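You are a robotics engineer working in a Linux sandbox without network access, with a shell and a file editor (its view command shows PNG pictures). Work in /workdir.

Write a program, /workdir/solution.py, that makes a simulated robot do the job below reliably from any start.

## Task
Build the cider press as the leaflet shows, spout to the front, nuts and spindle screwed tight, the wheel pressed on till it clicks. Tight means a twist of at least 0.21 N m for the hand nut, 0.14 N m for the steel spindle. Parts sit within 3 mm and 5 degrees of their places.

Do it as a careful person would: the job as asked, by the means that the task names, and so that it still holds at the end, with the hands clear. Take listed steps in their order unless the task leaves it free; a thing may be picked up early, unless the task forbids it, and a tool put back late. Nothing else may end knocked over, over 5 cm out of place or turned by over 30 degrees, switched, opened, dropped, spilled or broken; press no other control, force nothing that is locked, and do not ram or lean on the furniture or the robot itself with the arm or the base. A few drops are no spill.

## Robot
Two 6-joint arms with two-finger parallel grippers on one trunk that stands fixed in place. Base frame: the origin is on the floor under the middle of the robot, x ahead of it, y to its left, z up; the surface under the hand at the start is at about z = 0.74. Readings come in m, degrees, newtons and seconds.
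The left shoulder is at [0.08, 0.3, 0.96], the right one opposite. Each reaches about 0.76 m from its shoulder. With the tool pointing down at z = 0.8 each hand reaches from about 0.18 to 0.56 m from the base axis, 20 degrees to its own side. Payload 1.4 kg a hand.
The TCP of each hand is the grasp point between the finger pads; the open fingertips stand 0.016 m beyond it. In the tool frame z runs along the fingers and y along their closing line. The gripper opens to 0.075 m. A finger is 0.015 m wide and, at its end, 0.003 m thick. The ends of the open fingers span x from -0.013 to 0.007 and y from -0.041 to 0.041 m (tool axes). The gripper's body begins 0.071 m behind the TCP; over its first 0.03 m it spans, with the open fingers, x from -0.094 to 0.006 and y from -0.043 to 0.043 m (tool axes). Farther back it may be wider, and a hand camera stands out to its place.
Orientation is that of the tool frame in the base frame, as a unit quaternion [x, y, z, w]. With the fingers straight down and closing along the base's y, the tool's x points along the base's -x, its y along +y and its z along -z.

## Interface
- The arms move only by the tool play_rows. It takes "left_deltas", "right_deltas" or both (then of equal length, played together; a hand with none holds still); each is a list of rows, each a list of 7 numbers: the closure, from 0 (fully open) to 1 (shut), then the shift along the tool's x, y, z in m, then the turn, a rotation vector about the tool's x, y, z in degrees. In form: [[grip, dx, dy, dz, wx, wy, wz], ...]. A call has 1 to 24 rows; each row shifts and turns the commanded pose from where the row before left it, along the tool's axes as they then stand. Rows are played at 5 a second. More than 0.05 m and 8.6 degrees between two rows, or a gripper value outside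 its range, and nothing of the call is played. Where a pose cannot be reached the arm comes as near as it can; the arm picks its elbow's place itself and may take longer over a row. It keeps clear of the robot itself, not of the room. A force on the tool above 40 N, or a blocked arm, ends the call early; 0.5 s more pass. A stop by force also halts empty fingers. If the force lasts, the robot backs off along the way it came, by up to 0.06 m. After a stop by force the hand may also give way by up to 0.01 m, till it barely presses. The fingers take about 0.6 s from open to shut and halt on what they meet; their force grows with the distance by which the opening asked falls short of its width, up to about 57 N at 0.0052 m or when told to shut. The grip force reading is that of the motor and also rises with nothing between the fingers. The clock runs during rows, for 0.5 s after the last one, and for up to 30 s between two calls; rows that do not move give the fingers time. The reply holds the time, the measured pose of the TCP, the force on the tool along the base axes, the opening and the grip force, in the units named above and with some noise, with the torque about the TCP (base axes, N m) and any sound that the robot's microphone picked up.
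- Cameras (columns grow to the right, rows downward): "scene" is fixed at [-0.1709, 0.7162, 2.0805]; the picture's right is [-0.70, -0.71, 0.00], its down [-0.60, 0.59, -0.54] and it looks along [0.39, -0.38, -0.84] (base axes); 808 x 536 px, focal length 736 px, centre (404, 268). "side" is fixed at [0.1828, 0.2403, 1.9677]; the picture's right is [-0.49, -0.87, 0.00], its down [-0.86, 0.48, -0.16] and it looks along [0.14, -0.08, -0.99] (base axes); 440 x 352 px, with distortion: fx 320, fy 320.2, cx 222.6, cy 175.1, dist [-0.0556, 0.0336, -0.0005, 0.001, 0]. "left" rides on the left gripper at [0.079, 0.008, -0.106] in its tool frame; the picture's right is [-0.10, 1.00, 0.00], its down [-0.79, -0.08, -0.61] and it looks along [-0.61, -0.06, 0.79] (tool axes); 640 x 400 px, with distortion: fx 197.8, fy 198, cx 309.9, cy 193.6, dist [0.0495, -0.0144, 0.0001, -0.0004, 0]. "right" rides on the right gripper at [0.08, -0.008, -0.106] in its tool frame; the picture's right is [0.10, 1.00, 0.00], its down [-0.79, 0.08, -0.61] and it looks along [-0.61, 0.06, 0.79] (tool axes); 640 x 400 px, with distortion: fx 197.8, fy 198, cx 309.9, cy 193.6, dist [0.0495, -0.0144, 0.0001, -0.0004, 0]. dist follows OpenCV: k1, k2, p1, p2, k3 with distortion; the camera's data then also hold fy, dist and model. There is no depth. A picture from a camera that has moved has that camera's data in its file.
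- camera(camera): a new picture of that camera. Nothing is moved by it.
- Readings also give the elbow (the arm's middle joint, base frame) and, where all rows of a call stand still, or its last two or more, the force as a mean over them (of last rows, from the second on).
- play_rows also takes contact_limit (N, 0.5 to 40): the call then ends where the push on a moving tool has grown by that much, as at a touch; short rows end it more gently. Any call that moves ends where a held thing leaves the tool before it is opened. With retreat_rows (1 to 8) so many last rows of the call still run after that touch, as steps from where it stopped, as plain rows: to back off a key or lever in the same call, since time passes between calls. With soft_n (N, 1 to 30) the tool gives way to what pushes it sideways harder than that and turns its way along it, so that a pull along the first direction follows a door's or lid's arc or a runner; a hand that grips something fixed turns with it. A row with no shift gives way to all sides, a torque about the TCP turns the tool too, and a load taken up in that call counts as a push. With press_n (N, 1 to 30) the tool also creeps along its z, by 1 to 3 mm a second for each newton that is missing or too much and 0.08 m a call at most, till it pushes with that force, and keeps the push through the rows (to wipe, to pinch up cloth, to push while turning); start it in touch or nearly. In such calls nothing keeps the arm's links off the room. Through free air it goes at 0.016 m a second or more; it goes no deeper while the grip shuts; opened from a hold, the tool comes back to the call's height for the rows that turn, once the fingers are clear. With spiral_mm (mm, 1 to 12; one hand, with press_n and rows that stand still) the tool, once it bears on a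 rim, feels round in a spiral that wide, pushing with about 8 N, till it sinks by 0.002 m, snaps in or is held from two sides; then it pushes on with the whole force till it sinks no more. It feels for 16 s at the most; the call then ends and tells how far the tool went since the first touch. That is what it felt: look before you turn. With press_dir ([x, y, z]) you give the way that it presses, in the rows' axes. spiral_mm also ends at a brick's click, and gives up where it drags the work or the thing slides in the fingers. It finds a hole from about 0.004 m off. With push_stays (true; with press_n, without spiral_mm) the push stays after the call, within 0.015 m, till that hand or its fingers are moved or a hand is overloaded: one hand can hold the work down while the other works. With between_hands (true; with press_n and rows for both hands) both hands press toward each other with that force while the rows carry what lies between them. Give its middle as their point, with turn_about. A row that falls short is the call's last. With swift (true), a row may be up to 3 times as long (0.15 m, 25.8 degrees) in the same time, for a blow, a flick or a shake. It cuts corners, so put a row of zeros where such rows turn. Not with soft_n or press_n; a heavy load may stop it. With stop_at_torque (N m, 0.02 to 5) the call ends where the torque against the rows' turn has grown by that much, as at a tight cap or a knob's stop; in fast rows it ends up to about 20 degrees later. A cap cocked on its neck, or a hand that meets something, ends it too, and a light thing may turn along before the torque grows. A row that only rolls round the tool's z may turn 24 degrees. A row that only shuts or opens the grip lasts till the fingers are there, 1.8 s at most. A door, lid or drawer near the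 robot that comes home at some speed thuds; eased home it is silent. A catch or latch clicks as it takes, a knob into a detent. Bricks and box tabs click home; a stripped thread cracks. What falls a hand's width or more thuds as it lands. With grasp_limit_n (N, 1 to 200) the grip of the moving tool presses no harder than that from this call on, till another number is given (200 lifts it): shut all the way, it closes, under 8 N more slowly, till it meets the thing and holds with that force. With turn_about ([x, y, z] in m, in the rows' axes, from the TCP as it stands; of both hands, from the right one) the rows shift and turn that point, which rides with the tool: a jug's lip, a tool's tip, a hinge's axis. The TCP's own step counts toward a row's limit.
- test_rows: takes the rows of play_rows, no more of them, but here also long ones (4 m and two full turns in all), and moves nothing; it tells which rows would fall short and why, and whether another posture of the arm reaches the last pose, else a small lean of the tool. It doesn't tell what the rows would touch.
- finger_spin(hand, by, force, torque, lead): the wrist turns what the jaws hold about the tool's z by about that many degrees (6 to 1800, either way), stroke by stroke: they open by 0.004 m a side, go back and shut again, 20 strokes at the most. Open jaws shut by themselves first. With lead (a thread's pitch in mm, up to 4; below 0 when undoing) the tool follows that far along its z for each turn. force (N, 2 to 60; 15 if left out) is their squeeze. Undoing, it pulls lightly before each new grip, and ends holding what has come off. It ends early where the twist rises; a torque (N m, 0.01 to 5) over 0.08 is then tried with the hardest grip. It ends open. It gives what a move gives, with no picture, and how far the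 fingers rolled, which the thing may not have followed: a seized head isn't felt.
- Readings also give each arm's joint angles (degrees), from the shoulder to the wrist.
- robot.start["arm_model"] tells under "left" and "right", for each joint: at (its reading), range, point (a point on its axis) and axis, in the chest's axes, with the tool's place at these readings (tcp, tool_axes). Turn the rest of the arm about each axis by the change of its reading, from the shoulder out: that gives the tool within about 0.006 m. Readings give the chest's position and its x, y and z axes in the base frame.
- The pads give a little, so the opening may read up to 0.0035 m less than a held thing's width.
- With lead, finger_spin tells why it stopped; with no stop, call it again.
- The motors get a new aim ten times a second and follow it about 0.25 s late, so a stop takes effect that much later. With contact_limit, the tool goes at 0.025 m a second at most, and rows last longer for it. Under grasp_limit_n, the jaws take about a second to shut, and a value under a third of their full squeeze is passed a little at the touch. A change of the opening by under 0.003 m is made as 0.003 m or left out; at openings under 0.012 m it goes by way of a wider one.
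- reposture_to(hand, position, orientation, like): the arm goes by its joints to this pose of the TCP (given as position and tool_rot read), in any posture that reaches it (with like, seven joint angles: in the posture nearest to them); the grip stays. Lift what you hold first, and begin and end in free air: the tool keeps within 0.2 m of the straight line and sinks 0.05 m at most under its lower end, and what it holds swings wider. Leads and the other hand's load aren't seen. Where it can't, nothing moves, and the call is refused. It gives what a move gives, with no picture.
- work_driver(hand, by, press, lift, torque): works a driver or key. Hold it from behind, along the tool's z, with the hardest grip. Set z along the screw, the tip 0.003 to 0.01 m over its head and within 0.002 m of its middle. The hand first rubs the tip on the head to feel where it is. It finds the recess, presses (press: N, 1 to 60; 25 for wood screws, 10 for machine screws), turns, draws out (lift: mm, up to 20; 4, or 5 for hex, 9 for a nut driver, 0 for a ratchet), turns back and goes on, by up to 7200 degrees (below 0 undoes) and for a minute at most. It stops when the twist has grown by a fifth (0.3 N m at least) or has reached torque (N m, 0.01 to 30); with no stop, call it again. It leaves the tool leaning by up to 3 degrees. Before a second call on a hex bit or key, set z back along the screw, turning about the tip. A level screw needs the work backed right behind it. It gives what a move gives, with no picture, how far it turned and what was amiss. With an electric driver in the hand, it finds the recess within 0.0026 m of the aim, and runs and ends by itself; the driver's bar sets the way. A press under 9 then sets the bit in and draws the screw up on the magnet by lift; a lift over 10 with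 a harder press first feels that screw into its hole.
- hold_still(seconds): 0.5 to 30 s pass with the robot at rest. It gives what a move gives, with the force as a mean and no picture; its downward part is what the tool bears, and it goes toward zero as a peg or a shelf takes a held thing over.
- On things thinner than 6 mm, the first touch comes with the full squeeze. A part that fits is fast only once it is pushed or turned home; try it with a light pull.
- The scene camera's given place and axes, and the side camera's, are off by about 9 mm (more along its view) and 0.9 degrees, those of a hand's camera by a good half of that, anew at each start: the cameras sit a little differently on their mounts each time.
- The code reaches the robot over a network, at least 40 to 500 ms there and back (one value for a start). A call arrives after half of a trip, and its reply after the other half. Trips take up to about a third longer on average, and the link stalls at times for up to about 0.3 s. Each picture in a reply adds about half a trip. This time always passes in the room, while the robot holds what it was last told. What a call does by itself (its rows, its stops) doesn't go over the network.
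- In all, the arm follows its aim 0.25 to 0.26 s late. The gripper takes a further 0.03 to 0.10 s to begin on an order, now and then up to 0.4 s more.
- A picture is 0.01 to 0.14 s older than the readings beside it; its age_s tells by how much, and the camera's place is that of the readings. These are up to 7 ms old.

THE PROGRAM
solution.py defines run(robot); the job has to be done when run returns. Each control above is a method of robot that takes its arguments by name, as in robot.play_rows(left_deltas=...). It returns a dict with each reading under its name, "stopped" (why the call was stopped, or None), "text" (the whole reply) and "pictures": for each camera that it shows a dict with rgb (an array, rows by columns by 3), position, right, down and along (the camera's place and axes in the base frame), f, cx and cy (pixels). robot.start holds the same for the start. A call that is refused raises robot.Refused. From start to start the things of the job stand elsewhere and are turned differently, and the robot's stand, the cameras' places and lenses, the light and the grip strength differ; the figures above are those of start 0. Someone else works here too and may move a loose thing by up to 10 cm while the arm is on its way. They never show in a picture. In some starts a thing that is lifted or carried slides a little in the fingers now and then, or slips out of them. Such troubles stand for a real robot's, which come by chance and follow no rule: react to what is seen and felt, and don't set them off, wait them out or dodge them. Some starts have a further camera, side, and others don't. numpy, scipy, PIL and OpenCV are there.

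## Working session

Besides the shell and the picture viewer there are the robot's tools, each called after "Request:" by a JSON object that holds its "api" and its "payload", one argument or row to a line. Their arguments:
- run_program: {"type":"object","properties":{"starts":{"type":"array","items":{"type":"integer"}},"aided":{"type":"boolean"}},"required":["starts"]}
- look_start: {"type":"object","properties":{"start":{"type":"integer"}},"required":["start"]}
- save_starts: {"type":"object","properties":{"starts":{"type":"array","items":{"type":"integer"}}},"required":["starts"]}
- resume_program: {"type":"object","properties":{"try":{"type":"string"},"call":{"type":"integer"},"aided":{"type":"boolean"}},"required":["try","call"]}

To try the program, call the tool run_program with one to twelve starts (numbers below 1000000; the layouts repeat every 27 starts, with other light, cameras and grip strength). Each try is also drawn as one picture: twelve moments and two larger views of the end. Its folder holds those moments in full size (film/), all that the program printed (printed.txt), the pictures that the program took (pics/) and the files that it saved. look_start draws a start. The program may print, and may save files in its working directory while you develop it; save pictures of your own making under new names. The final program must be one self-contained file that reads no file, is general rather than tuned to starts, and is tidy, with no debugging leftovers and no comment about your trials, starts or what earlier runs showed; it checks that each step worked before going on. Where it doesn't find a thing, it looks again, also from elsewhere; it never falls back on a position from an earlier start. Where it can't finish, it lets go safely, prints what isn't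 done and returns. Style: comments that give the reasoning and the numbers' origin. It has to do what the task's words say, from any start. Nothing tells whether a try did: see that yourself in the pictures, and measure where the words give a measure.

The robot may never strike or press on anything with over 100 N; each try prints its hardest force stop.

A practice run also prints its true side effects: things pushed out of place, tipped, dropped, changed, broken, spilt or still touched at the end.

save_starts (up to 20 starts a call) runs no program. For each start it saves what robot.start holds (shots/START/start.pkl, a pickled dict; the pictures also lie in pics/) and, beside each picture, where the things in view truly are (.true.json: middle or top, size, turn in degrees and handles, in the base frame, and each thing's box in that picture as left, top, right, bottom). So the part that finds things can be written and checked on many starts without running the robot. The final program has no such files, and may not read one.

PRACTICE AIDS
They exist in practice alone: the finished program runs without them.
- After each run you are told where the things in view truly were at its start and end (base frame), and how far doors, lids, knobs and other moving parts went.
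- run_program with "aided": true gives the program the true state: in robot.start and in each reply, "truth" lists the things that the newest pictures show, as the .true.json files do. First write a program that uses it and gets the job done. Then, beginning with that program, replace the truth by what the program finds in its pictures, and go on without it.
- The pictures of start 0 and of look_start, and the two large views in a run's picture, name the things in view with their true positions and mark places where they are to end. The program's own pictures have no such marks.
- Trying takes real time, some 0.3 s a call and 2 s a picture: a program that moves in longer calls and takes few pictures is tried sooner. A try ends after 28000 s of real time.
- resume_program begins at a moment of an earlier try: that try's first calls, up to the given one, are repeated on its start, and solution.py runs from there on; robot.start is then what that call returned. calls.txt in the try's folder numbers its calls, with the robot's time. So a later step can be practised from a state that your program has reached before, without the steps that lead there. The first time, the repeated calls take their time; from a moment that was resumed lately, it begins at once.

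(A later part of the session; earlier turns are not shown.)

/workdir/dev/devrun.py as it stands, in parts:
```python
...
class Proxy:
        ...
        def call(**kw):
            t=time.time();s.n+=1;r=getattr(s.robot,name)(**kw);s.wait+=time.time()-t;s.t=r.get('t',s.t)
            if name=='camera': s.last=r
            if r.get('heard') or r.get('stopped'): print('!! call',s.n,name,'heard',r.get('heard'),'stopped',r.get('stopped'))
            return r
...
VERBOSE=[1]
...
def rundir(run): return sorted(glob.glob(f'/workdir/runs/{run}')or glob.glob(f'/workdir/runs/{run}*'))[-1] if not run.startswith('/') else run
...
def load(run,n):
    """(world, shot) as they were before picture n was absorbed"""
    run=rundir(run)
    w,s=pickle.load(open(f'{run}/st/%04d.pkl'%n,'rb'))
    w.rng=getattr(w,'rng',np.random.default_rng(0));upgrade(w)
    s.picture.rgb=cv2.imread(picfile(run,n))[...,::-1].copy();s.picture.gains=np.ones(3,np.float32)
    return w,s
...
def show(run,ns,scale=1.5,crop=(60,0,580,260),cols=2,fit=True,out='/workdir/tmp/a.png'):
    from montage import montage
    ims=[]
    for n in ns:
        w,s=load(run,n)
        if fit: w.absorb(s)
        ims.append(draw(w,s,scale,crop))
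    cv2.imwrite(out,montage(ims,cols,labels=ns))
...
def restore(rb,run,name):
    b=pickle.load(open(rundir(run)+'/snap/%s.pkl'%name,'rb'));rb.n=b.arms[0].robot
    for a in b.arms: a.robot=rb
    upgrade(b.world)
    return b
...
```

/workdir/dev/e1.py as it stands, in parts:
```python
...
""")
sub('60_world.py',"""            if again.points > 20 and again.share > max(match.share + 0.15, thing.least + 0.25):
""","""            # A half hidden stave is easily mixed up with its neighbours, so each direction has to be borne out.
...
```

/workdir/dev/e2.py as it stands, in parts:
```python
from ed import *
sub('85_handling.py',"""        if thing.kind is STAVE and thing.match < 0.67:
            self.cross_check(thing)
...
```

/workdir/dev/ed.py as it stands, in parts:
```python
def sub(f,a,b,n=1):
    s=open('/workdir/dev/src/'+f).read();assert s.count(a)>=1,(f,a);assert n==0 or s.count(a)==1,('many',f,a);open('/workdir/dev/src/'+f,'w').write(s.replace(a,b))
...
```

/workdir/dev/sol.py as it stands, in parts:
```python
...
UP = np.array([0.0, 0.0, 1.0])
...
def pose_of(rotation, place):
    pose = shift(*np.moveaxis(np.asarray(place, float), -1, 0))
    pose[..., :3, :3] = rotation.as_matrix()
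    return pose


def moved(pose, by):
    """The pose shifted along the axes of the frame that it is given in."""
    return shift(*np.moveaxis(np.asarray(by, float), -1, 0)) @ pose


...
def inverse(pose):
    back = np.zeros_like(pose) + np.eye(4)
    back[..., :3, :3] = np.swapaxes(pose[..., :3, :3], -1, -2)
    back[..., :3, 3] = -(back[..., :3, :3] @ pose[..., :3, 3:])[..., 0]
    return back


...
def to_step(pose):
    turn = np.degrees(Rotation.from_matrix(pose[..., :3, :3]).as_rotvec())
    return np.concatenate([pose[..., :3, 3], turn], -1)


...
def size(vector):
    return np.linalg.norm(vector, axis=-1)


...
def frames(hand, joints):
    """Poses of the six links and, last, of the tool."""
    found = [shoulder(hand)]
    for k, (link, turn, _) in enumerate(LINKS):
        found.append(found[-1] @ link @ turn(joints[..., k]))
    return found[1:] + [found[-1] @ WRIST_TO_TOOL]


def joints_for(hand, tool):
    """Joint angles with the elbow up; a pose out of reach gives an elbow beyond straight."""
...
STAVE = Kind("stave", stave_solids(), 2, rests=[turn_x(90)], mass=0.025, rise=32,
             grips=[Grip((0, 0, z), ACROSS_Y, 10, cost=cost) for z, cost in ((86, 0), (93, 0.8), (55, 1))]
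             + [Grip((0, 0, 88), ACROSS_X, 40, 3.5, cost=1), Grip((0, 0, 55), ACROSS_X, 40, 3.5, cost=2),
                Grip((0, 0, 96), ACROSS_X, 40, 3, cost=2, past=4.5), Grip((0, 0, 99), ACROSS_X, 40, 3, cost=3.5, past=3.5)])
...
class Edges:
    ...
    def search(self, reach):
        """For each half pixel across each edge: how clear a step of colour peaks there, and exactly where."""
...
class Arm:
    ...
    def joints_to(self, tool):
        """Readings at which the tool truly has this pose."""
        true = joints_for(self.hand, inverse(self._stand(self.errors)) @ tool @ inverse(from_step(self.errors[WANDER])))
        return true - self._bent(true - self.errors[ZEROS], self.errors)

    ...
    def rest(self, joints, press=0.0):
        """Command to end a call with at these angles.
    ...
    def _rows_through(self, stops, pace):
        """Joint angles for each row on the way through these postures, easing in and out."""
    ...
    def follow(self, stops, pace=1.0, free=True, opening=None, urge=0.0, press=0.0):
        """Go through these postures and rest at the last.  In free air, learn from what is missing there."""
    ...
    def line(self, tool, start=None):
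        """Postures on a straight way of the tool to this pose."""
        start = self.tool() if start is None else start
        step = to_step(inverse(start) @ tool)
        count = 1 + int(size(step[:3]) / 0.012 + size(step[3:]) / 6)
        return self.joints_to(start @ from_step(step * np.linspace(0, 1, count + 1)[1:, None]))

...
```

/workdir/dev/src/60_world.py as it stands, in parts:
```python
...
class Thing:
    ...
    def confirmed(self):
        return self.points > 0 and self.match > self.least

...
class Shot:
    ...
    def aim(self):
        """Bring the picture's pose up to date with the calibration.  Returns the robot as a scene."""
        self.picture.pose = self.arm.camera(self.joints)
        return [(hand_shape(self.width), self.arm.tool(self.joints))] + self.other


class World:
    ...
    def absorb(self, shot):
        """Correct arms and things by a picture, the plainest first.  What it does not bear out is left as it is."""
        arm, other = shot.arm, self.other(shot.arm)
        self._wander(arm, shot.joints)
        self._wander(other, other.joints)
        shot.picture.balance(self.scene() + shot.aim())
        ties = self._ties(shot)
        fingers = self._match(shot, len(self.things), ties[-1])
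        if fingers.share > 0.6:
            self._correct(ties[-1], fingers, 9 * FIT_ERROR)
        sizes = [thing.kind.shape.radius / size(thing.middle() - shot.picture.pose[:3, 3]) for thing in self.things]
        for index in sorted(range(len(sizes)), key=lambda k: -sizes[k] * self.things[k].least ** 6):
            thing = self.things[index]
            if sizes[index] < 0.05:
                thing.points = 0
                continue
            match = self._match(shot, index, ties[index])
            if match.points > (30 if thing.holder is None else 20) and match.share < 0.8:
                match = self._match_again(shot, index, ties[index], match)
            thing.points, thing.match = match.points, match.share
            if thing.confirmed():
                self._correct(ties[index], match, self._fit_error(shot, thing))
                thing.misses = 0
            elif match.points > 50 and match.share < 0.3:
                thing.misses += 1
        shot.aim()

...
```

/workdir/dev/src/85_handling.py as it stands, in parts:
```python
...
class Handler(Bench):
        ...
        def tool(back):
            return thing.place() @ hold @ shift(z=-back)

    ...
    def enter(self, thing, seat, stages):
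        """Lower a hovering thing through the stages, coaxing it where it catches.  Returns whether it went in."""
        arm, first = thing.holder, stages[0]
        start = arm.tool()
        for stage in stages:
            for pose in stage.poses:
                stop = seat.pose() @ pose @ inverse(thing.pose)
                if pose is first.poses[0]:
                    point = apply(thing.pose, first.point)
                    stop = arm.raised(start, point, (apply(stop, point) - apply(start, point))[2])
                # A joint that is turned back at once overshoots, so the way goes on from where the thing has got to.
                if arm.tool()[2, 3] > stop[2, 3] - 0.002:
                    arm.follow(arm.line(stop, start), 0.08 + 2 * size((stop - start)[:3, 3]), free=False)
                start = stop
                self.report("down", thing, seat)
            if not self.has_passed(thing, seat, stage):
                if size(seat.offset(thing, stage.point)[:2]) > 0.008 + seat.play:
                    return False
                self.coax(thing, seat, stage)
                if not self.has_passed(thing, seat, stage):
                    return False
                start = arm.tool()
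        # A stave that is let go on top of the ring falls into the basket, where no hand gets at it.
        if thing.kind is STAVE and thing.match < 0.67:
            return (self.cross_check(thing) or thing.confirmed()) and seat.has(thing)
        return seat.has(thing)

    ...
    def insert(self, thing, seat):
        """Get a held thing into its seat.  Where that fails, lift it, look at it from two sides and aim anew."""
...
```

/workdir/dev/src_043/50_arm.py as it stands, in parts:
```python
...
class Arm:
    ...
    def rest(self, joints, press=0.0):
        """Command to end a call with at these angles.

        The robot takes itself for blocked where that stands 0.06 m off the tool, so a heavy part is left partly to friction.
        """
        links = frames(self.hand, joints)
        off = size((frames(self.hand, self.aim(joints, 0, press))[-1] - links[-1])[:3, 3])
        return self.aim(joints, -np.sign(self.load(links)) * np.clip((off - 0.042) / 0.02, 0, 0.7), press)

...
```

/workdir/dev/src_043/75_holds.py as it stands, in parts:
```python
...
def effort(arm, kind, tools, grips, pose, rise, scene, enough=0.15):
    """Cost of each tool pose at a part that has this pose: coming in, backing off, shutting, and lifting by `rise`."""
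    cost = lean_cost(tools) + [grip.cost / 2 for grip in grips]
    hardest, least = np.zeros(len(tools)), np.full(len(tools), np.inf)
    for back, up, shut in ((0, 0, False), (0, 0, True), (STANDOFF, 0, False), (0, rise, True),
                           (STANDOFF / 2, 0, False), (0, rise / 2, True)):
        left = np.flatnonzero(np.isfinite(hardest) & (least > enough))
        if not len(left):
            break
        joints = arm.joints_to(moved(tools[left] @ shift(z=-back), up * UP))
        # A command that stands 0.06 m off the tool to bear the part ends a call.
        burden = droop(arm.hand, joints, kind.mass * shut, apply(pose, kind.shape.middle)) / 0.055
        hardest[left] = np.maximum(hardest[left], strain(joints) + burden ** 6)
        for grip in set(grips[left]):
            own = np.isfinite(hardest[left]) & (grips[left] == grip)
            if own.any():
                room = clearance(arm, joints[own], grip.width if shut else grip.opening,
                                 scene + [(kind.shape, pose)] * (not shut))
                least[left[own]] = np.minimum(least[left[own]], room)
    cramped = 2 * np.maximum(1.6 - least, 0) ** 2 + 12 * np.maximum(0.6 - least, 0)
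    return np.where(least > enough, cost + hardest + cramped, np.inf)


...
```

View /workdir/tmp/a.png

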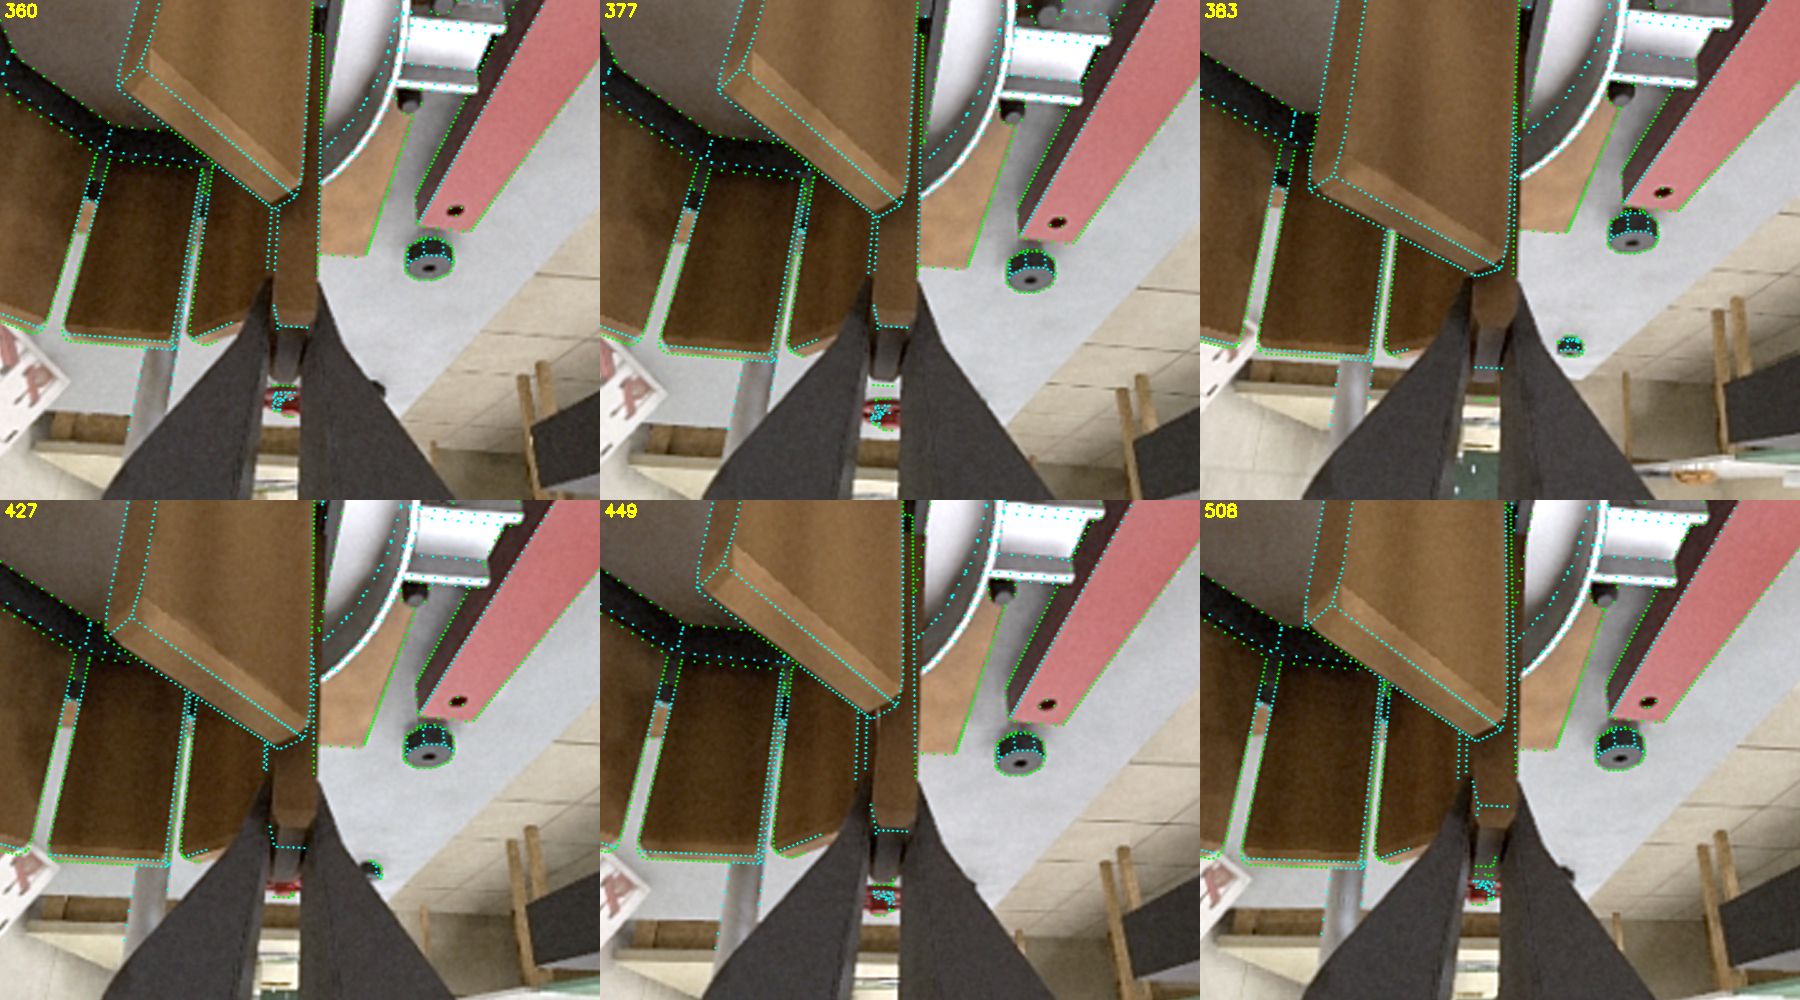

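```bash
cd /workdir; python - <<'E'
import re,glob,collections
import numpy as np
A=[]
for f in sorted(glob.glob('runs/04[05]_start*/log.txt')):
    L=open(f).read().splitlines()
    for i,l in enumerate(L):
        m=re.search(r'#(\d+) .*sta\*(\d+)/(\d+)',l)
        if m: A.append((f[14:17],int(m[1]),int(m[2]),int(m[3]),'cross' in L[i+1]))
s=np.array([a[2] for a in A]);print(len(A),np.histogram(s,[0,30,45,55,65,75,85,101])[0])
print([a for a in A if 45<a[2]<70 and a[0]!='339'])
print([a for a in A if a[2]<=45 and a[0]!='339'])
E
```

```text
1076 [ 10  11   7   5  26 113 904]
[('192', 579, 47, 34, False), ('192', 583, 48, 33, False), ('192', 587, 64, 37, False), ('192', 606, 69, 33, False), ('198', 434, 67, 52, False), ('200', 350, 48, 37, False), ('209', 184, 65, 76, False), ('209', 186, 66, 86, False), ('209', 197, 68, 86, False), ('209', 303, 68, 106, False), ('346', 411, 67, 52, False)]
[('192', 590, 28, 21, False), ('192', 619, 25, 31, False), ('200', 359, 37, 32, False)]
```

```bash
cd /workdir/dev; cat > e3.py <<'E'
from ed import *
sub('60_world.py',"""            thing.points, thing.match = match.points, match.share
""","""            # Its own hand sees a stave edge on, often behind another whose edges fit half of its own.
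            thing.points, thing.match = match.points, match.share - 0.2 * (thing.kind is STAVE and thing.holder is arm)
""")
sub('85_handling.py',"""        if thing.kind is STAVE and thing.match < 0.67:
""","""        if thing.kind is STAVE and not thing.confirmed():
""")
E
python e3.py; python build.py; cd ..; cat > solution.py <<'E'
import sys
sys.path.insert(0,'/workdir/dev')
from full import *
def run(robot):
    rb=Proxy(robot);b=restore(rb,'045_start349','t0731');a=b.arms[1];j0=a.joints.copy()
    raw=robot.play_rows
    def play(**kw):
        r=raw(**kw);rows=kw.get('right_deltas');m=joints_for('right',pose_of(Rotation.from_quat(r['right_tool_rot']),r['right_position']))
        st=to_step(inverse(frames('right',m)[-1])@frames('right',a.command)[-1])
        print('   rows',len(rows),'cmd-m',(a.command-m).round(1),'off %.0f mm %.1f deg'%(size(st[:3])*1e3,size(st[3:])),r['stopped'],r['right_force'],r['right_torque'],[l for l in r['text'].splitlines() if not l.startswith(('left_','right_','chest','t:'))])
        return r
    class R:
        Refused=robot.Refused
        def __getattr__(s,n): return play if n=='play_rows' else getattr(robot,n)
    for x in b.arms: x.robot=R()
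    def t(name,f):
        print(name)
        try: f()
        except Trouble as e: print('  trouble')
    t('rest',lambda:a.play([a.rest(a.joints)]*3))
    t('up',lambda:a.follow(a.line(moved(a.tool(),.03*UP)),.2,free=False))
    t('back',lambda:a.follow([j0],.3,free=False))
    def slow(goal,extra):
        path=a._rows_through([goal],.3);ways=np.sign(goal-a.joints);a.play([*a.aim(path,ways),a.aim(goal,ways),a.aim(goal,ways)]+[a.rest(goal)]*extra)
    g=a.joints_to(moved(a.tool(j0),.03*UP))
    for extra in (1,2,3):
        t('up%d'%extra,lambda:slow(g,extra));t('back%d'%extra,lambda:slow(j0,extra))
    for k in (0.9,0.75,1.1,1.25):
        t('hold %.2f'%k,lambda:a.play([j0+k*(a.rest(j0)-j0)]*3))
E
```

```text
(no output)
```

Request:
{"api": "resume_program", "payload": {
  "try": "045_start349",
  "call": 731
}}

```text
start 349: the program ran to its end; ended at 1555 s after 19 calls; force stops 0; side effects: cp beam is still touched; picture: runs/047_start349/film.png
truly, at the start (base frame, m): juice pan middle [0.49, 0.522, 0.752], turned -180.0 degrees; slotted ring middle [0.717, 0.46, 0.75], turned 156.0 degrees; oak stave middle [0.44, -0.031, 0.798], turned -97.0 degrees; oak stave middle [0.433, -0.084, 0.798], turned -97.0 degrees; oak stave middle [0.427, -0.138, 0.798], turned -97.0 degrees; oak stave middle [0.42, -0.192, 0.798], turned -97.0 degrees; oak stave middle [0.489, -0.037, 0.798], turned -97.0 degrees; oak stave middle [0.483, -0.09, 0.798], turned -97.0 degrees; oak stave middle [0.476, -0.144, 0.798], turned -97.0 degrees; oak stave middle [0.47, -0.198, 0.798], turned -97.0 degrees; top hoop middle [0.684, -0.099, 0.749], turned 36.0 degrees; wooden ram middle [0.671, -0.286, 0.798], turned 116.0 degrees; cross beam middle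 [0.398, 0.18, 0.751], turned -94.0 degrees; hand nut middle [0.425, 0.658, 0.749], turned -82.0 degrees; hand nut middle [0.404, 0.364, 0.749], turned -89.0 degrees; steel spindle middle [0.433, -0.342, 0.753], turned 75.0 degrees
truly, at the end (base frame, m): juice pan middle [0.579, 0.2, 0.774], turned -89.0 degrees; slotted ring middle [0.595, 0.2, 0.776], turned 135.0 degrees; oak stave middle [0.595, 0.26, 0.82], turned 0.0 degrees; oak stave middle [0.637, 0.243, 0.82], turned -45.0 degrees; oak stave middle [0.595, 0.14, 0.82], turned 0.0 degrees; oak stave middle [0.655, 0.2, 0.82], turned -90.0 degrees; oak stave middle [0.552, 0.158, 0.82], turned -45.0 degrees; oak stave middle [0.534, 0.2, 0.82], turned -90.0 degrees; oak stave middle [0.637, 0.158, 0.82], turned -135.0 degrees; oak stave middle [0.553, 0.243, 0.82], turned 45.0 degrees; top hoop middle [0.595, 0.199, 0.867], turned 135.0 degrees; wooden ram middle [0.595, 0.2, 0.832], turned -172.0 degrees; cross beam middle [0.374, 0.009, 0.971], turned -73.0 degrees; hand nut middle [0.425, 0.658, 0.749], turned -82.0 degrees; hand nut middle [0.404, 0.364, 0.749], turned -89.0 degrees; steel spindle middle [0.433, -0.342, 0.753], turned 75.0 degrees
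 about the tool's z of: [210.0, -20.0]", 'stops so far: 3']
up2
   rows 10 cmd-m [-0.1 -1.7 -2.  -8.8  0.2 -1.2] off 65 mm 12.6 deg stopped in row 10 (right hand): the arm was blocked; the commanded pose is now the measured one [-0.3, 0.0, -2.2] [-0.03, -0.05, 0.0] ["right joints allow a turn about the tool's z of: [210.0, -20.0]", 'stops so far: 4', 'stopped in row 10 (right hand): the arm was blocked; the commanded pose is now the measured one']
  trouble
back2
   rows 12 cmd-m [-0.2 -1.4 -0.9 -6.  -0.  -0.7] off 42 mm 8.3 deg None [-0.4, 0.5, -4.3] [-0.01, -0.03, 0.01] ["right joints allow a turn about the tool's z of: [210.0, -20.0]", 'stops so far: 4']
up3
   rows 11 cmd-m [-0.1 -1.7 -1.9 -9.3  0.1 -1.9] off 67 mm 13.0 deg stopped in row 11 (right hand): the arm was blocked; the commanded pose is now the measured one [0.5, -0.4, -3.2] [-0.01, -0.05, 0.02] ["right joints allow a turn about the tool's z of: [210.0, -20.0]", 'stops so far: 5', 'stopped in row 11 (right hand): the arm was blocked; the commanded pose is now the measured one']
  trouble
back3
   rows 13 cmd-m [ 0.1 -1.3 -0.9 -6.1  0.2 -0.9] off 42 mm 8.4 deg None [0.6, 0.4, -4.1] [-0.01, 0.0, -0.02] ["right joints allow a turn about the tool's z of: [210.0, -20.0]", 'stops so far: 5']
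hold 0.90
   rows 3 cmd-m [ 0.1 -1.3 -0.9 -5.4  0.2 -0.8] off 38 mm 7.6 deg None [0.5, -0.2, -3.6] [0.0, 0.0, -0.01] ["right joints allow a turn about the tool's z of: [210.0, -20.0]", 'stops so far: 5']
hold 0.75
   rows 3 cmd-m [ 0.1 -1.3 -0.7 -4.4  0.1 -0.7] off 33 mm 6.4 deg None [-0.7, -0.4, -3.2] [-0.03, 0.0, -0.01] ["right joints allow a turn about the tool's z of: [210.0, -20.0]", 'stops so far: 5']
hold 1.10
   rows 3 cmd-m [ 0.  -1.9 -1.3 -9.8  0.2 -1.5] off 65 mm 13.1 deg stopped in row 3 (right hand): the arm was blocked; the commanded pose is now the measured one [-0.2, -0.6, -3.8] [0.03, -0.05, -0.01] ["right joints allow a turn about the tool's z of: [210.0, -20.0]", 'stops so far: 6', 'stopped in row 3 (right hand): the arm was blocked; the commanded pose is now the measured one']
  trouble
hold 1.25
   rows 3 cmd-m [ -0.   -2.1  -1.6 -11.1   0.2  -1.6] off 73 mm 14.8 deg stopped in row 3 (right hand): the arm was blocked; the commanded pose is now the measured one [-0.2, 0.2, -2.5] [0.04, -0.01, 0.02] ["right joints allow a turn about the tool's z of: [210.0, -20.0]", 'stops so far: 7', 'stopped in row 3 (right hand): the arm was blocked; the commanded pose is now the measured one']
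  trouble
```

```bash
cd /workdir; cut -c1-130 runs/047_start349/printed.txt; cat runs/047_start349/calls.txt | tail -22
```

```text
rest
   rows 3 cmd-m [ 0.  -1.4 -1.3 -5.3  0.1 -0.8] off 42 mm 8.0 deg None [1.0, 0.1, -4.6] [-0.03, 0.01, -0.03] ["right joints allow 
up
   rows 11 cmd-m [ 0.2 -2.  -2.  -8.4  0.4 -1.5] off 65 mm 12.5 deg stopped in row 11 (right hand): the arm was blocked; the comma
  trouble
back
   rows 11 cmd-m [-0.1 -1.2 -0.9 -6.4 -0.2 -0.7] off 42 mm 8.5 deg None [0.2, 1.7, -3.2] [-0.03, 0.01, 0.01] ["right joints allow 
up1
   rows 9 cmd-m [-0.1 -1.4 -1.7 -9.8 -0.1 -2. ] off 65 mm 12.9 deg stopped in row 9 (right hand): the arm was blocked; the command
  trouble
back1
   rows 11 cmd-m [-0.  -1.6 -0.9 -6.   0.3 -0.9] off 43 mm 8.5 deg None [0.8, 0.1, -4.9] [-0.02, 0.01, 0.02] ["right joints allow 
up2
   rows 10 cmd-m [-0.1 -1.7 -2.  -8.8  0.2 -1.2] off 65 mm 12.6 deg stopped in row 10 (right hand): the arm was blocked; the comma
  trouble
back2
   rows 12 cmd-m [-0.2 -1.4 -0.9 -6.  -0.  -0.7] off 42 mm 8.3 deg None [-0.4, 0.5, -4.3] [-0.01, -0.03, 0.01] ["right joints allo
up3
   rows 11 cmd-m [-0.1 -1.7 -1.9 -9.3  0.1 -1.9] off 67 mm 13.0 deg stopped in row 11 (right hand): the arm was blocked; the comma
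  trouble
back3
   rows 13 cmd-m [ 0.1 -1.3 -0.9 -6.1  0.2 -0.9] off 42 mm 8.4 deg None [0.6, 0.4, -4.1] [-0.01, 0.0, -0.02] ["right joints allow 
hold 0.90
   rows 3 cmd-m [ 0.1 -1.3 -0.9 -5.4  0.2 -0.8] off 38 mm 7.6 deg None [0.5, -0.2, -3.6] [0.0, 0.0, -0.01] ["right joints allow a 
hold 0.75
   rows 3 cmd-m [ 0.1 -1.3 -0.7 -4.4  0.1 -0.7] off 33 mm 6.4 deg None [-0.7, -0.4, -3.2] [-0.03, 0.0, -0.01] ["right joints allow
hold 1.10
   rows 3 cmd-m [ 0.  -1.9 -1.3 -9.8  0.2 -1.5] off 65 mm 13.1 deg stopped in row 3 (right hand): the arm was blocked; the command
  trouble
hold 1.25
   rows 3 cmd-m [ -0.   -2.1  -1.6 -11.1   0.2  -1.6] off 73 mm 14.8 deg stopped in row 3 (right hand): the arm was blocked; the c
  trouble
729 1506.5 s play_rows
730 1510.7 s play_rows
731 1511.9 s reposture_to
732 1513.4 s play_rows
733 1517.0 s play_rows
734 1518.2 s reposture_to
735 1521.4 s play_rows
736 1524.7 s play_rows
737 1525.9 s reposture_to
738 1529.1 s play_rows
739 1532.6 s play_rows
740 1533.7 s reposture_to
741 1537.0 s play_rows
742 1540.7 s play_rows
743 1542.0 s reposture_to
744 1545.5 s play_rows
745 1547.0 s play_rows
746 1548.6 s play_rows
747 1550.7 s play_rows
748 1551.8 s reposture_to
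749 1553.8 s play_rows
750 1554.9 s reposture_to
```

```bash
cd /workdir/dev; cat > t58.py <<'E'
from devrun import *
import re
rows=[]
for run in sorted(glob.glob('/workdir/runs/04[05]_start*')):
    for l in open(run+'/log.txt'):
        m=re.search(r'#(\d+) .*(bea|pan)\*',l)
        if m:
            try: w,s=pickle.load(open(f'{run}/st/%04d.pkl'%int(m[1]),'rb'))
            except Exception: continue
            for a in w.arms:
                if a.held is not None:
                    c=frames(a.hand,a.command)[-1];st=to_step(inverse(a.read)@c);j=a.joints
                    off=size((frames(a.hand,a.aim(j))[-1]-frames(a.hand,j)[-1])[:3,3])
                    rows.append((size(st[:3])*1e3,size(st[3:]),off*1e3,(c-a.read)[2,3]*1e3,run[-3:],m[1],a.held.kind.name,(a.command-j).round(1)))
print(len(rows))
for k in (0,1,2):
    for r in sorted(rows,key=lambda r:-r[k])[:7]: print('%.1f mm %.1f deg aim0 %.0f z %.0f'%r[:4],*r[4:])
    print()
E
python t58.py
```

```text
631
44.5 mm 8.7 deg aim0 46 z 43 346 742 beam [ 0.1 -1.3 -1.3 -5.8  0.3 -1. ]
44.4 mm 8.7 deg aim0 46 z 43 346 736 beam [ 0.1 -1.3 -1.2 -5.8  0.3 -1. ]
44.3 mm 8.7 deg aim0 46 z 43 346 733 beam [ 0.1 -1.3 -1.2 -5.8  0.3 -1. ]
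44.2 mm 7.2 deg aim0 41 z 44 332 939 beam [ 0.1 -2.  -2.2 -2.3 -0.2 -0.7]
44.1 mm 8.6 deg aim0 46 z 43 346 729 beam [-0.  -1.3 -1.2 -5.7  0.  -0.9]
43.9 mm 8.1 deg aim0 45 z 44 200 520 beam [ 0.1 -1.8 -1.4 -4.8 -0.5 -0.2]
43.6 mm 7.9 deg aim0 41 z 43 332 919 beam [-0.3 -1.7 -1.5 -4.6 -0.6  0.8]

43.2 mm 8.9 deg aim0 43 z 43 214 621 beam [-0.3 -1.6 -1.  -5.7 -0.4 -1. ]
43.4 mm 8.9 deg aim0 43 z 43 214 624 beam [-0.3 -1.6 -1.1 -5.6 -0.4 -1. ]
43.6 mm 8.9 deg aim0 43 z 44 214 628 beam [-0.3 -1.6 -1.2 -5.6 -0.4 -1. ]
42.7 mm 8.8 deg aim0 43 z 43 214 618 beam [-0.3 -1.7 -1.  -5.6 -0.4 -0.9]
41.4 mm 8.7 deg aim0 33 z 31 200 559 beam [-1.8 -1.3 -0.5 -5.5  3.6 -0. ]
44.3 mm 8.7 deg aim0 46 z 43 346 733 beam [ 0.1 -1.3 -1.2 -5.8  0.3 -1. ]
44.4 mm 8.7 deg aim0 46 z 43 346 736 beam [ 0.1 -1.3 -1.2 -5.8  0.3 -1. ]

33.6 mm 6.9 deg aim0 65 z 34 361 993 beam [ 0.  -0.3 -1.1 -4.9  0.7 -1.4]
41.8 mm 8.0 deg aim0 65 z 42 361 1006 beam [ 0.2 -0.9 -0.9 -5.7  0.7 -1.4]
40.0 mm 7.8 deg aim0 65 z 40 361 1002 beam [ 0.1 -0.8 -0.9 -5.6  0.5 -1.4]
43.0 mm 8.2 deg aim0 65 z 43 361 1010 beam [ 0.1 -0.9 -1.  -5.8  0.5 -1.4]
36.9 mm 7.4 deg aim0 64 z 37 334 1027 beam [ 0.1 -0.7 -0.8 -5.3 -0.6 -1.5]
36.1 mm 7.2 deg aim0 64 z 36 334 1033 beam [ 0.  -0.7 -0.8 -5.1 -0.5 -1.5]
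42.0 mm 7.9 deg aim0 64 z 42 334 969 beam [-0.  -1.1 -0.9 -5.2  0.7 -1.7]
```

```bash
cd /workdir/dev; cat > e4.py <<'E'
from ed import *
sub('50_arm.py',"The robot takes itself for blocked where that stands 0.06 m off the tool, so a heavy part is left partly to friction.","The robot takes itself for blocked where that stands 0.045 m off the tool, so a heavy part is left partly to friction.")
sub('50_arm.py',"(off - 0.042) / 0.02","(off - 0.037) / 0.02")
sub('75_holds.py',"# A command that stands 0.06 m off the tool to bear the part ends a call.","# Beyond a droop of about 0.06 m, friction no longer helps enough to keep the robot from taking itself for blocked.")
E
python e4.py; python build.py; cd ..; awk '/-- fit 1 /{p=1} p{print} /\+\+ done 1 /{exit}' runs/045_start345/log.txt | cut -c1-150 | head -60; grep -h "While" runs/045_start*/log.txt runs/043_start*/printed.txt runs/040_start*/log.txt | sed 's/[0-9]\+/N/g' | sort | uniq -c | sort -rn
```

```text
-- fit 1 ring call 141 t 278.1
    direct ring 1.0 141  F [ 1.3  0.5 -0.1] w18.5   
    take ring left grip 0 tilt 36 at [0.68 0.41 0.75] None
  #145 l cam 2.0mm 0.21° (0.2s) bas91/123
  #149 l cam 1.6mm 0.18° (0.2s) bas91/107 ram0/17
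  #157 l cam 1.8mm 0.20° (0.2s) bas91/90
While fitting the ring: the fingers closed to 0 mm on the ring.
== snap t0164 call 164 t 318.1
  #173 l cam 1.2mm 0.20° (0.2s) bas100/59
-- fit 1 ring call 173 t 333.7
    direct ring 1.1 173  F [0.5 0.2 0.6] w74.9   
    take ring left grip 0 tilt 36 at [0.68 0.41 0.75] None
  #176 l cam 1.2mm 0.17° (0.2s) bas85/112
  #180 l cam 1.1mm 0.16° (0.2s) bas89/108 ram17/34
  #184 l cam 0.6mm 0.14° (0.2s) bas91/89
  #187 l cam 0.4mm 0.05° (0.3s) bas88/104 rin*92/218
  #191 l cam 1.5mm 0.17° (0.4s) bas94/87 rin*95/218
  #196 l cam 0.9mm 0.07° (0.3s) bas90/91 rin*89/219
    hover 196 [1.3 -1.0 13.4 | -0.1 -0.6 0.1] F [ 0.9 -0.5 -2.1] w19.2 m89/219  
    down 197 [-0.7 1.0 6.6 | 0.3 0.2 0.2] F [ 0.8  0.1 -0.6] w19.2 m89/219  
    down 198 [0.1 -0.7 5.3 | 0.1 -0.1 -0.2] F [0.1 0.2 0.5] w19.2 m89/219  
  #199 l cam 0.2mm 0.11° (0.5s) bas86/91 rin*61/185
    look 199 [0.2 -0.9 5.5 | 0.1 -0.1 -0.3] F [0.1 0.2 0.5] w19.2 m61/185  
  #203 l cam 0.7mm 0.12° (0.5s) bas85/92 rin*55/175
    look 203 [-0.3 -0.0 0.9 | 0.2 0.3 0.0] F [-0.7  0.1 -1.9] w19.2 m55/175  
  #206 l cam 0.4mm 0.12° (0.5s) bas87/93 rin*53/184
    look 206 [0.1 -0.0 0.9 | -0.1 0.5 -0.1] F [-1.1 -0.3 -1.6] w19.2 m53/184  
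  #209 l cam 0.8mm 0.09° (0.5s) bas89/88 rin*52/185
    look 209 [0.6 0.9 2.1 | -0.3 0.6 0.0] F [ 0.   0.8 -0.8] w19.2 m52/185  
  #212 l cam 1.0mm 0.06° (0.6s) bas88/90 rin*61/192
    look 212 [0.6 0.2 3.8 | -0.4 0.3 -0.2] F [ 0.2  0.  -1. ] w19.2 m61/192  
  #215 l cam 1.8mm 0.10° (0.4s) bas91/104
    left 215 [0.6 0.3 -1.1 | 0.0 0.9 -0.3] F [-0.7  0.2 -1.2] w30.4 m75/139  
    7 0 1 2 3 6 4 5 215  F [-0.7  0.2 -1.2] w30.4   
++ done 1 ring fails 1 at [-0.5 -0.3 25.3 | 0.4 1.0 -1.4] truth None
     18 While fitting the stave: the stave was not found.
     10 While fitting the wheel: the right arm was stopped: stopped in row N (right hand): the arm was blocked; the commanded pose is now the measured one.
      8 While fitting the ram: the ram did not go into its seat.
      7 While fitting the spindle: the spindle is out of reach.
      5 While fitting the beam: the left arm was stopped: stopped in row N (left hand): the arm was blocked; the commanded pose is now the measured one.
      4 While fitting the spindle: the right arm was stopped: stopped in row N (right hand): the held thing left the tool; the commanded pose is now the measured one.
      4 While fitting the ram: the right arm was stopped: stopped in row N (right hand): the held thing left the tool; the commanded pose is now the measured one.
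      4 While fitting the pan: the pan is not where it was.
      3 While fitting the stave: the stave cannot be brought to its place as it is held.
      3 While fitting the stave: the right arm was stopped: stopped in row N (right hand): the held thing left the tool; the commanded pose is now the measured one.
      3 While fitting the spindle: the spindle cannot be brought to its place as it is held.
      3 While fitting the pan: the pan did not go into its seat.
      3 While fitting the nut: the nut is out of reach.
      3 While fitting the hoop: the hoop is not where it was.
      3 While fitting the beam: the right arm was stopped: stopped in row N (right hand): the arm was blocked; the commanded pose is now the measured one.
      2 While fitting the wheel: the left arm was stopped: stopped in row N (left hand): the held thing left the tool; the commanded pose is now the measured one.
      2 While fitting the stave: the stave sits askew.
      2 While fitting the stave: the stave is not where it was.
      2 While fitting the stave: the fingers closed to N mm on the stave.
      2 While fitting the stave: the cup was not found.
      2 While fitting the ring: the ring is out of reach.
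      2 While fitting the ring: the fingers closed to N mm on the ring.
      2 While fitting the pan: the pan sits askew.
      2 While fitting the nut: the nut is not where it was.
      1 While fitting the wheel: the wheel is not where it was.
      1 While fitting the wheel: the wheel did not click.
      1 While fitting the wheel: the wheel cannot be brought to its place as it is held.
      1 While fitting the stave: the stave did not go into its seat.
      1 While fitting the stave: the left arm was stopped: stopped in row N (left hand): the held thing left the tool; the commanded pose is now the measured one.
      1 While fitting the stave: the fingers closed to N mm on the pan.
      1 While fitting the spindle: the spindle was not found.
      1 While fitting the ring: the ring is not where it was.
      1 While fitting the ring: the ring cannot be brought to its place as it is held.
      1 While fitting the ring: the left arm was stopped: stopped in row N (left hand): the force on the tool passed its limit at N N (the readings are from after the stop); the commanded pose is now the measured one.
      1 While fitting the hoop: the stave was not found.
      1 While fitting the hoop: the right arm was stopped: stopped in row N (right hand): the held thing left the tool; the commanded pose is now the measured one.
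      1 While fitting the hoop: the hoop did not go into its seat.
      1 While fitting the beam: the right arm was stopped: stopped in row N (right hand): the held thing left the tool; the commanded pose is now the measured one.
      1 While fitting the beam: the beam cannot be brought to its place as it is held.
```

```bash
cd /workdir/dev; python - <<'E'
from devrun import *
VERBOSE[0]=0
show('045_start345',[149,157,180,184],scale=2,crop=(120,60,520,330),cols=2)
F=pickle.load(open(rundir('045_start345')+'/follow.pkl','rb'))
for f in F:
    if 145<=f['n']<=186:
        t0,tg,t1=(frames(f['hand'],f[k])[-1] for k in ('j0','goal','j1'))
        print(f['n'],f['hand'],f['held'],'j1',f['j1'].round(1),'miss',(f['j1']-f['goal']).round(1),'at',(t1[:3,3]*1e3).round(1),'goal',(tg[:3,3]*1e3).round(1),f['F'])
E
sed -n 157,166p ../runs/045_start345/calls.txt
```

```text
146 left None j1 [10.7 61.9 58.7 28.7 26.3 44.8] miss [-0.1  0.2 -0.8 -0.2 -0.2 -0.1] at [646.6 364.3 791.3] goal [642.5 363.9 788.5] [2.7 0.9 0.3]
147 left None j1 [10.9 61.8 59.4 28.5 26.4 44.9] miss [ 0.2  0.1 -0.3 -0.2  0.1  0.1] at [644.  365.4 789.1] goal [642.5 363.6 788.5] [2.  0.5 0.6]
148 left None j1 [10.8 61.8 59.3 28.7 26.3 44.8] miss [-0.1  0.3 -0.5  0.2 -0.1 -0. ] at [643.4 364.6 788.5] goal [642.3 365.1 788.5] [0.5 0.4 0.4]
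150 left None j1 [10.4 64.7 54.9 28.2 25.9 44.1] miss [ 0.2 -1.  -0.7 -0.3 -0.2  0. ] at [659.2 364.  786.5] goal [652.1 359.3 772.5] [-1.2 -0.1  1.7]
151 left None j1 [10.4 64.6 55.3 27.9 26.  44.2] miss [ 0.3 -0.9 -0.6 -0.3  0.1  0.1] at [659.1 364.  786.4] goal [652.1 359.3 772.5] [-2.3 -0.8  1.9]
152 left None j1 [10.4 64.5 55.4 27.6 26.  44.2] miss [ 0.3 -0.9 -0.8 -0.3 -0.  -0. ] at [659.6 363.9 786.6] goal [652.1 359.3 772.6] [1.3 0.3 2.1]
153 left None j1 [10.4 64.2 56.2 26.7 26.2 44.2] miss [ 0.3 -1.  -0.3 -0.9  0.2 -0. ] at [660.1 363.2 786.6] goal [652.1 359.3 772.6] [-0.7  0.8  5.7]
154 left None j1 [10.3 64.5 55.6 27.3 26.3 44.2] miss [ 0.2 -1.2  0.  -1.1  0.1  0. ] at [659.9 362.1 786.6] goal [652.1 359.3 772.5] [-3.1 -0.9  1. ]
155 left None j1 [10.6 64.3 56.2 26.4 27.2 44.1] miss [ 0.3 -0.8 -0.5 -0.9  0.9 -0.1] at [660.2 363.  786.4] goal [651.9 360.6 772.7] [-0.2  1.1  5.6]
156 left None j1 [10.7 63.6 57.9 24.9 27.5 44.3] miss [ 0.3 -1.3  0.3 -1.5  0.3  0.2] at [659.6 362.7 786.6] goal [651.8 359.4 772.8] [-0.8 -0.1  5.9]
158 left None j1 [10.2 64.8 54.9 27.6 25.8 43.4] miss [ 0.3 -1.2 -0.3 -0.7 -0.2 -0.3] at [660.8 362.  786.3] goal [653.1 357.4 771.1] [1.7 1.1 2. ]
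159 left None j1 [10.2 64.6 55.6 26.8 26.  43.3] miss [ 0.4 -1.1 -0.4 -0.8  0.2 -0.1] at [661.1 362.1 786.2] goal [653.1 357.4 771.2] [0.2 1.  5.1]
160 left None j1 [10.2 64.7 55.3 27.1 26.  43.3] miss [ 0.3 -1.4  0.1 -1.2  0.1  0. ] at [660.9 361.8 786.2] goal [653.1 357.4 771.1] [0.  0.4 3.1]
161 left None j1 [10.2 64.3 56.2 26.3 26.1 43.4] miss [ 0.3 -1.2 -0.3 -0.9  0.1  0. ] at [661.  361.7 786.1] goal [653.  357.4 771.3] [-0.5  1.4  5.7]
162 left None j1 [10.2 65.  54.7 27.6 26.  43.3] miss [ 0.2 -1.1 -0.5 -0.7 -0.1 -0.1] at [661.2 361.3 786. ] goal [653.1 357.4 771.1] [-0.2 -0.4  2.9]
163 left None j1 [10.2 65.1 54.5 27.8 26.2 43.4] miss [ 0.2 -0.6 -1.5  0.2  0.2  0.1] at [661.5 361.  786. ] goal [653.1 357.4 771.2] [ 0.  -0.1  3.9]
168 left None j1 [12.2 57.4 62.6 29.  27.3 45.1] miss [ 0.1  0.   0.8 -0.1  0.1 -0. ] at [636.8 375.2 813.4] goal [640.5 375.3 818. ] [0.6 0.  0. ]
169 left None j1 [11.9 55.8 58.3 34.7 27.  45.1] miss [-0.2  0.4 -0.2  0.4 -0.1  0. ] at [639.4 373.6 844.8] goal [640.6 375.2 848. ] [ 0.4  0.5 -0.2]
172 left None j1 [ 4.  39.4 87.2 27.8  6.3 87.3] miss [ 0.1  0.2 -0.1  0.1  0.  -0.1] at [580.7 361.7 845.2] goal [581.1 361.  846.5] [0.5 0.2 0.6]
175 left None j1 [11.2 57.9 63.3 28.9 25.7 43.6] miss [ 0.   0.2 -0.2  0.8 -0.1  0.1] at [632.4 368.2 802.9] goal [634.6 367.8 804.4] [ 1.6 -0.3 -0.8]
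177 left None j1 [10.5 61.6 60.2 27.6 25.6 42.9] miss [0.1 0.  0.1 0.1 0.  0.2] at [643.4 363.  787.2] goal [644.3 362.5 788.3] [-1.3  0.  -0.1]
178 left None j1 [10.6 61.7 60.  27.7 25.6 42.8] miss [ 0.1  0.2 -0.2  0.1  0.  -0. ] at [643.7 364.  787.4] goal [643.7 363.1 788.4] [-0.3  0.1 -0.3]
179 left None j1 [10.5 61.7 60.  27.7 25.6 42.8] miss [-0. -0.  0. -0. -0.  0.] at [643.8 362.5 787.3] goal [643.8 362.4 787.4] [-0.6 -0.5 -0.3]
181 left None j1 [ 9.7 65.8 56.  27.2 25.  42. ] miss [ 0.2  0.3 -0.3  0.1 -0.1  0.2] at [653.9 356.9 770.5] goal [654.  354.3 772.2] [ 1.1  0.  -0.9]
182 left None j1 [ 9.4 65.2 56.4 27.  24.9 41.9] miss [ 0.  -0.4  0.4 -0.2 -0.  -0.1] at [654.5 354.6 773.8] goal [654.6 354.4 772. ] [ 1.  -0.1  0.1]
183 left None j1 [ 9.3 65.3 56.5 27.  25.  41.9] miss [-0.1 -0.1  0.2 -0.1  0.  -0. ] at [653.8 353.4 772.6] goal [654.  354.5 772.2] [ 1.   0.2 -0.5]
186 left ring j1 [ 9.3 63.2 55.  30.8 24.9 41.8] miss [ 0.1  0.3 -0.2  0.2  0.1  0. ] at [653.1 353.6 795.6] goal [653.9 352.7 797.7] [-0.1  0.5 -1.5]
157 306.5 s camera
158 308.7 s play_rows
159 310.3 s play_rows
160 311.8 s play_rows
161 313.4 s play_rows
162 314.9 s play_rows
163 316.6 s play_rows
164 318.1 s play_rows
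165 319.9 s hold_still
166 320.9 s reposture_to
```

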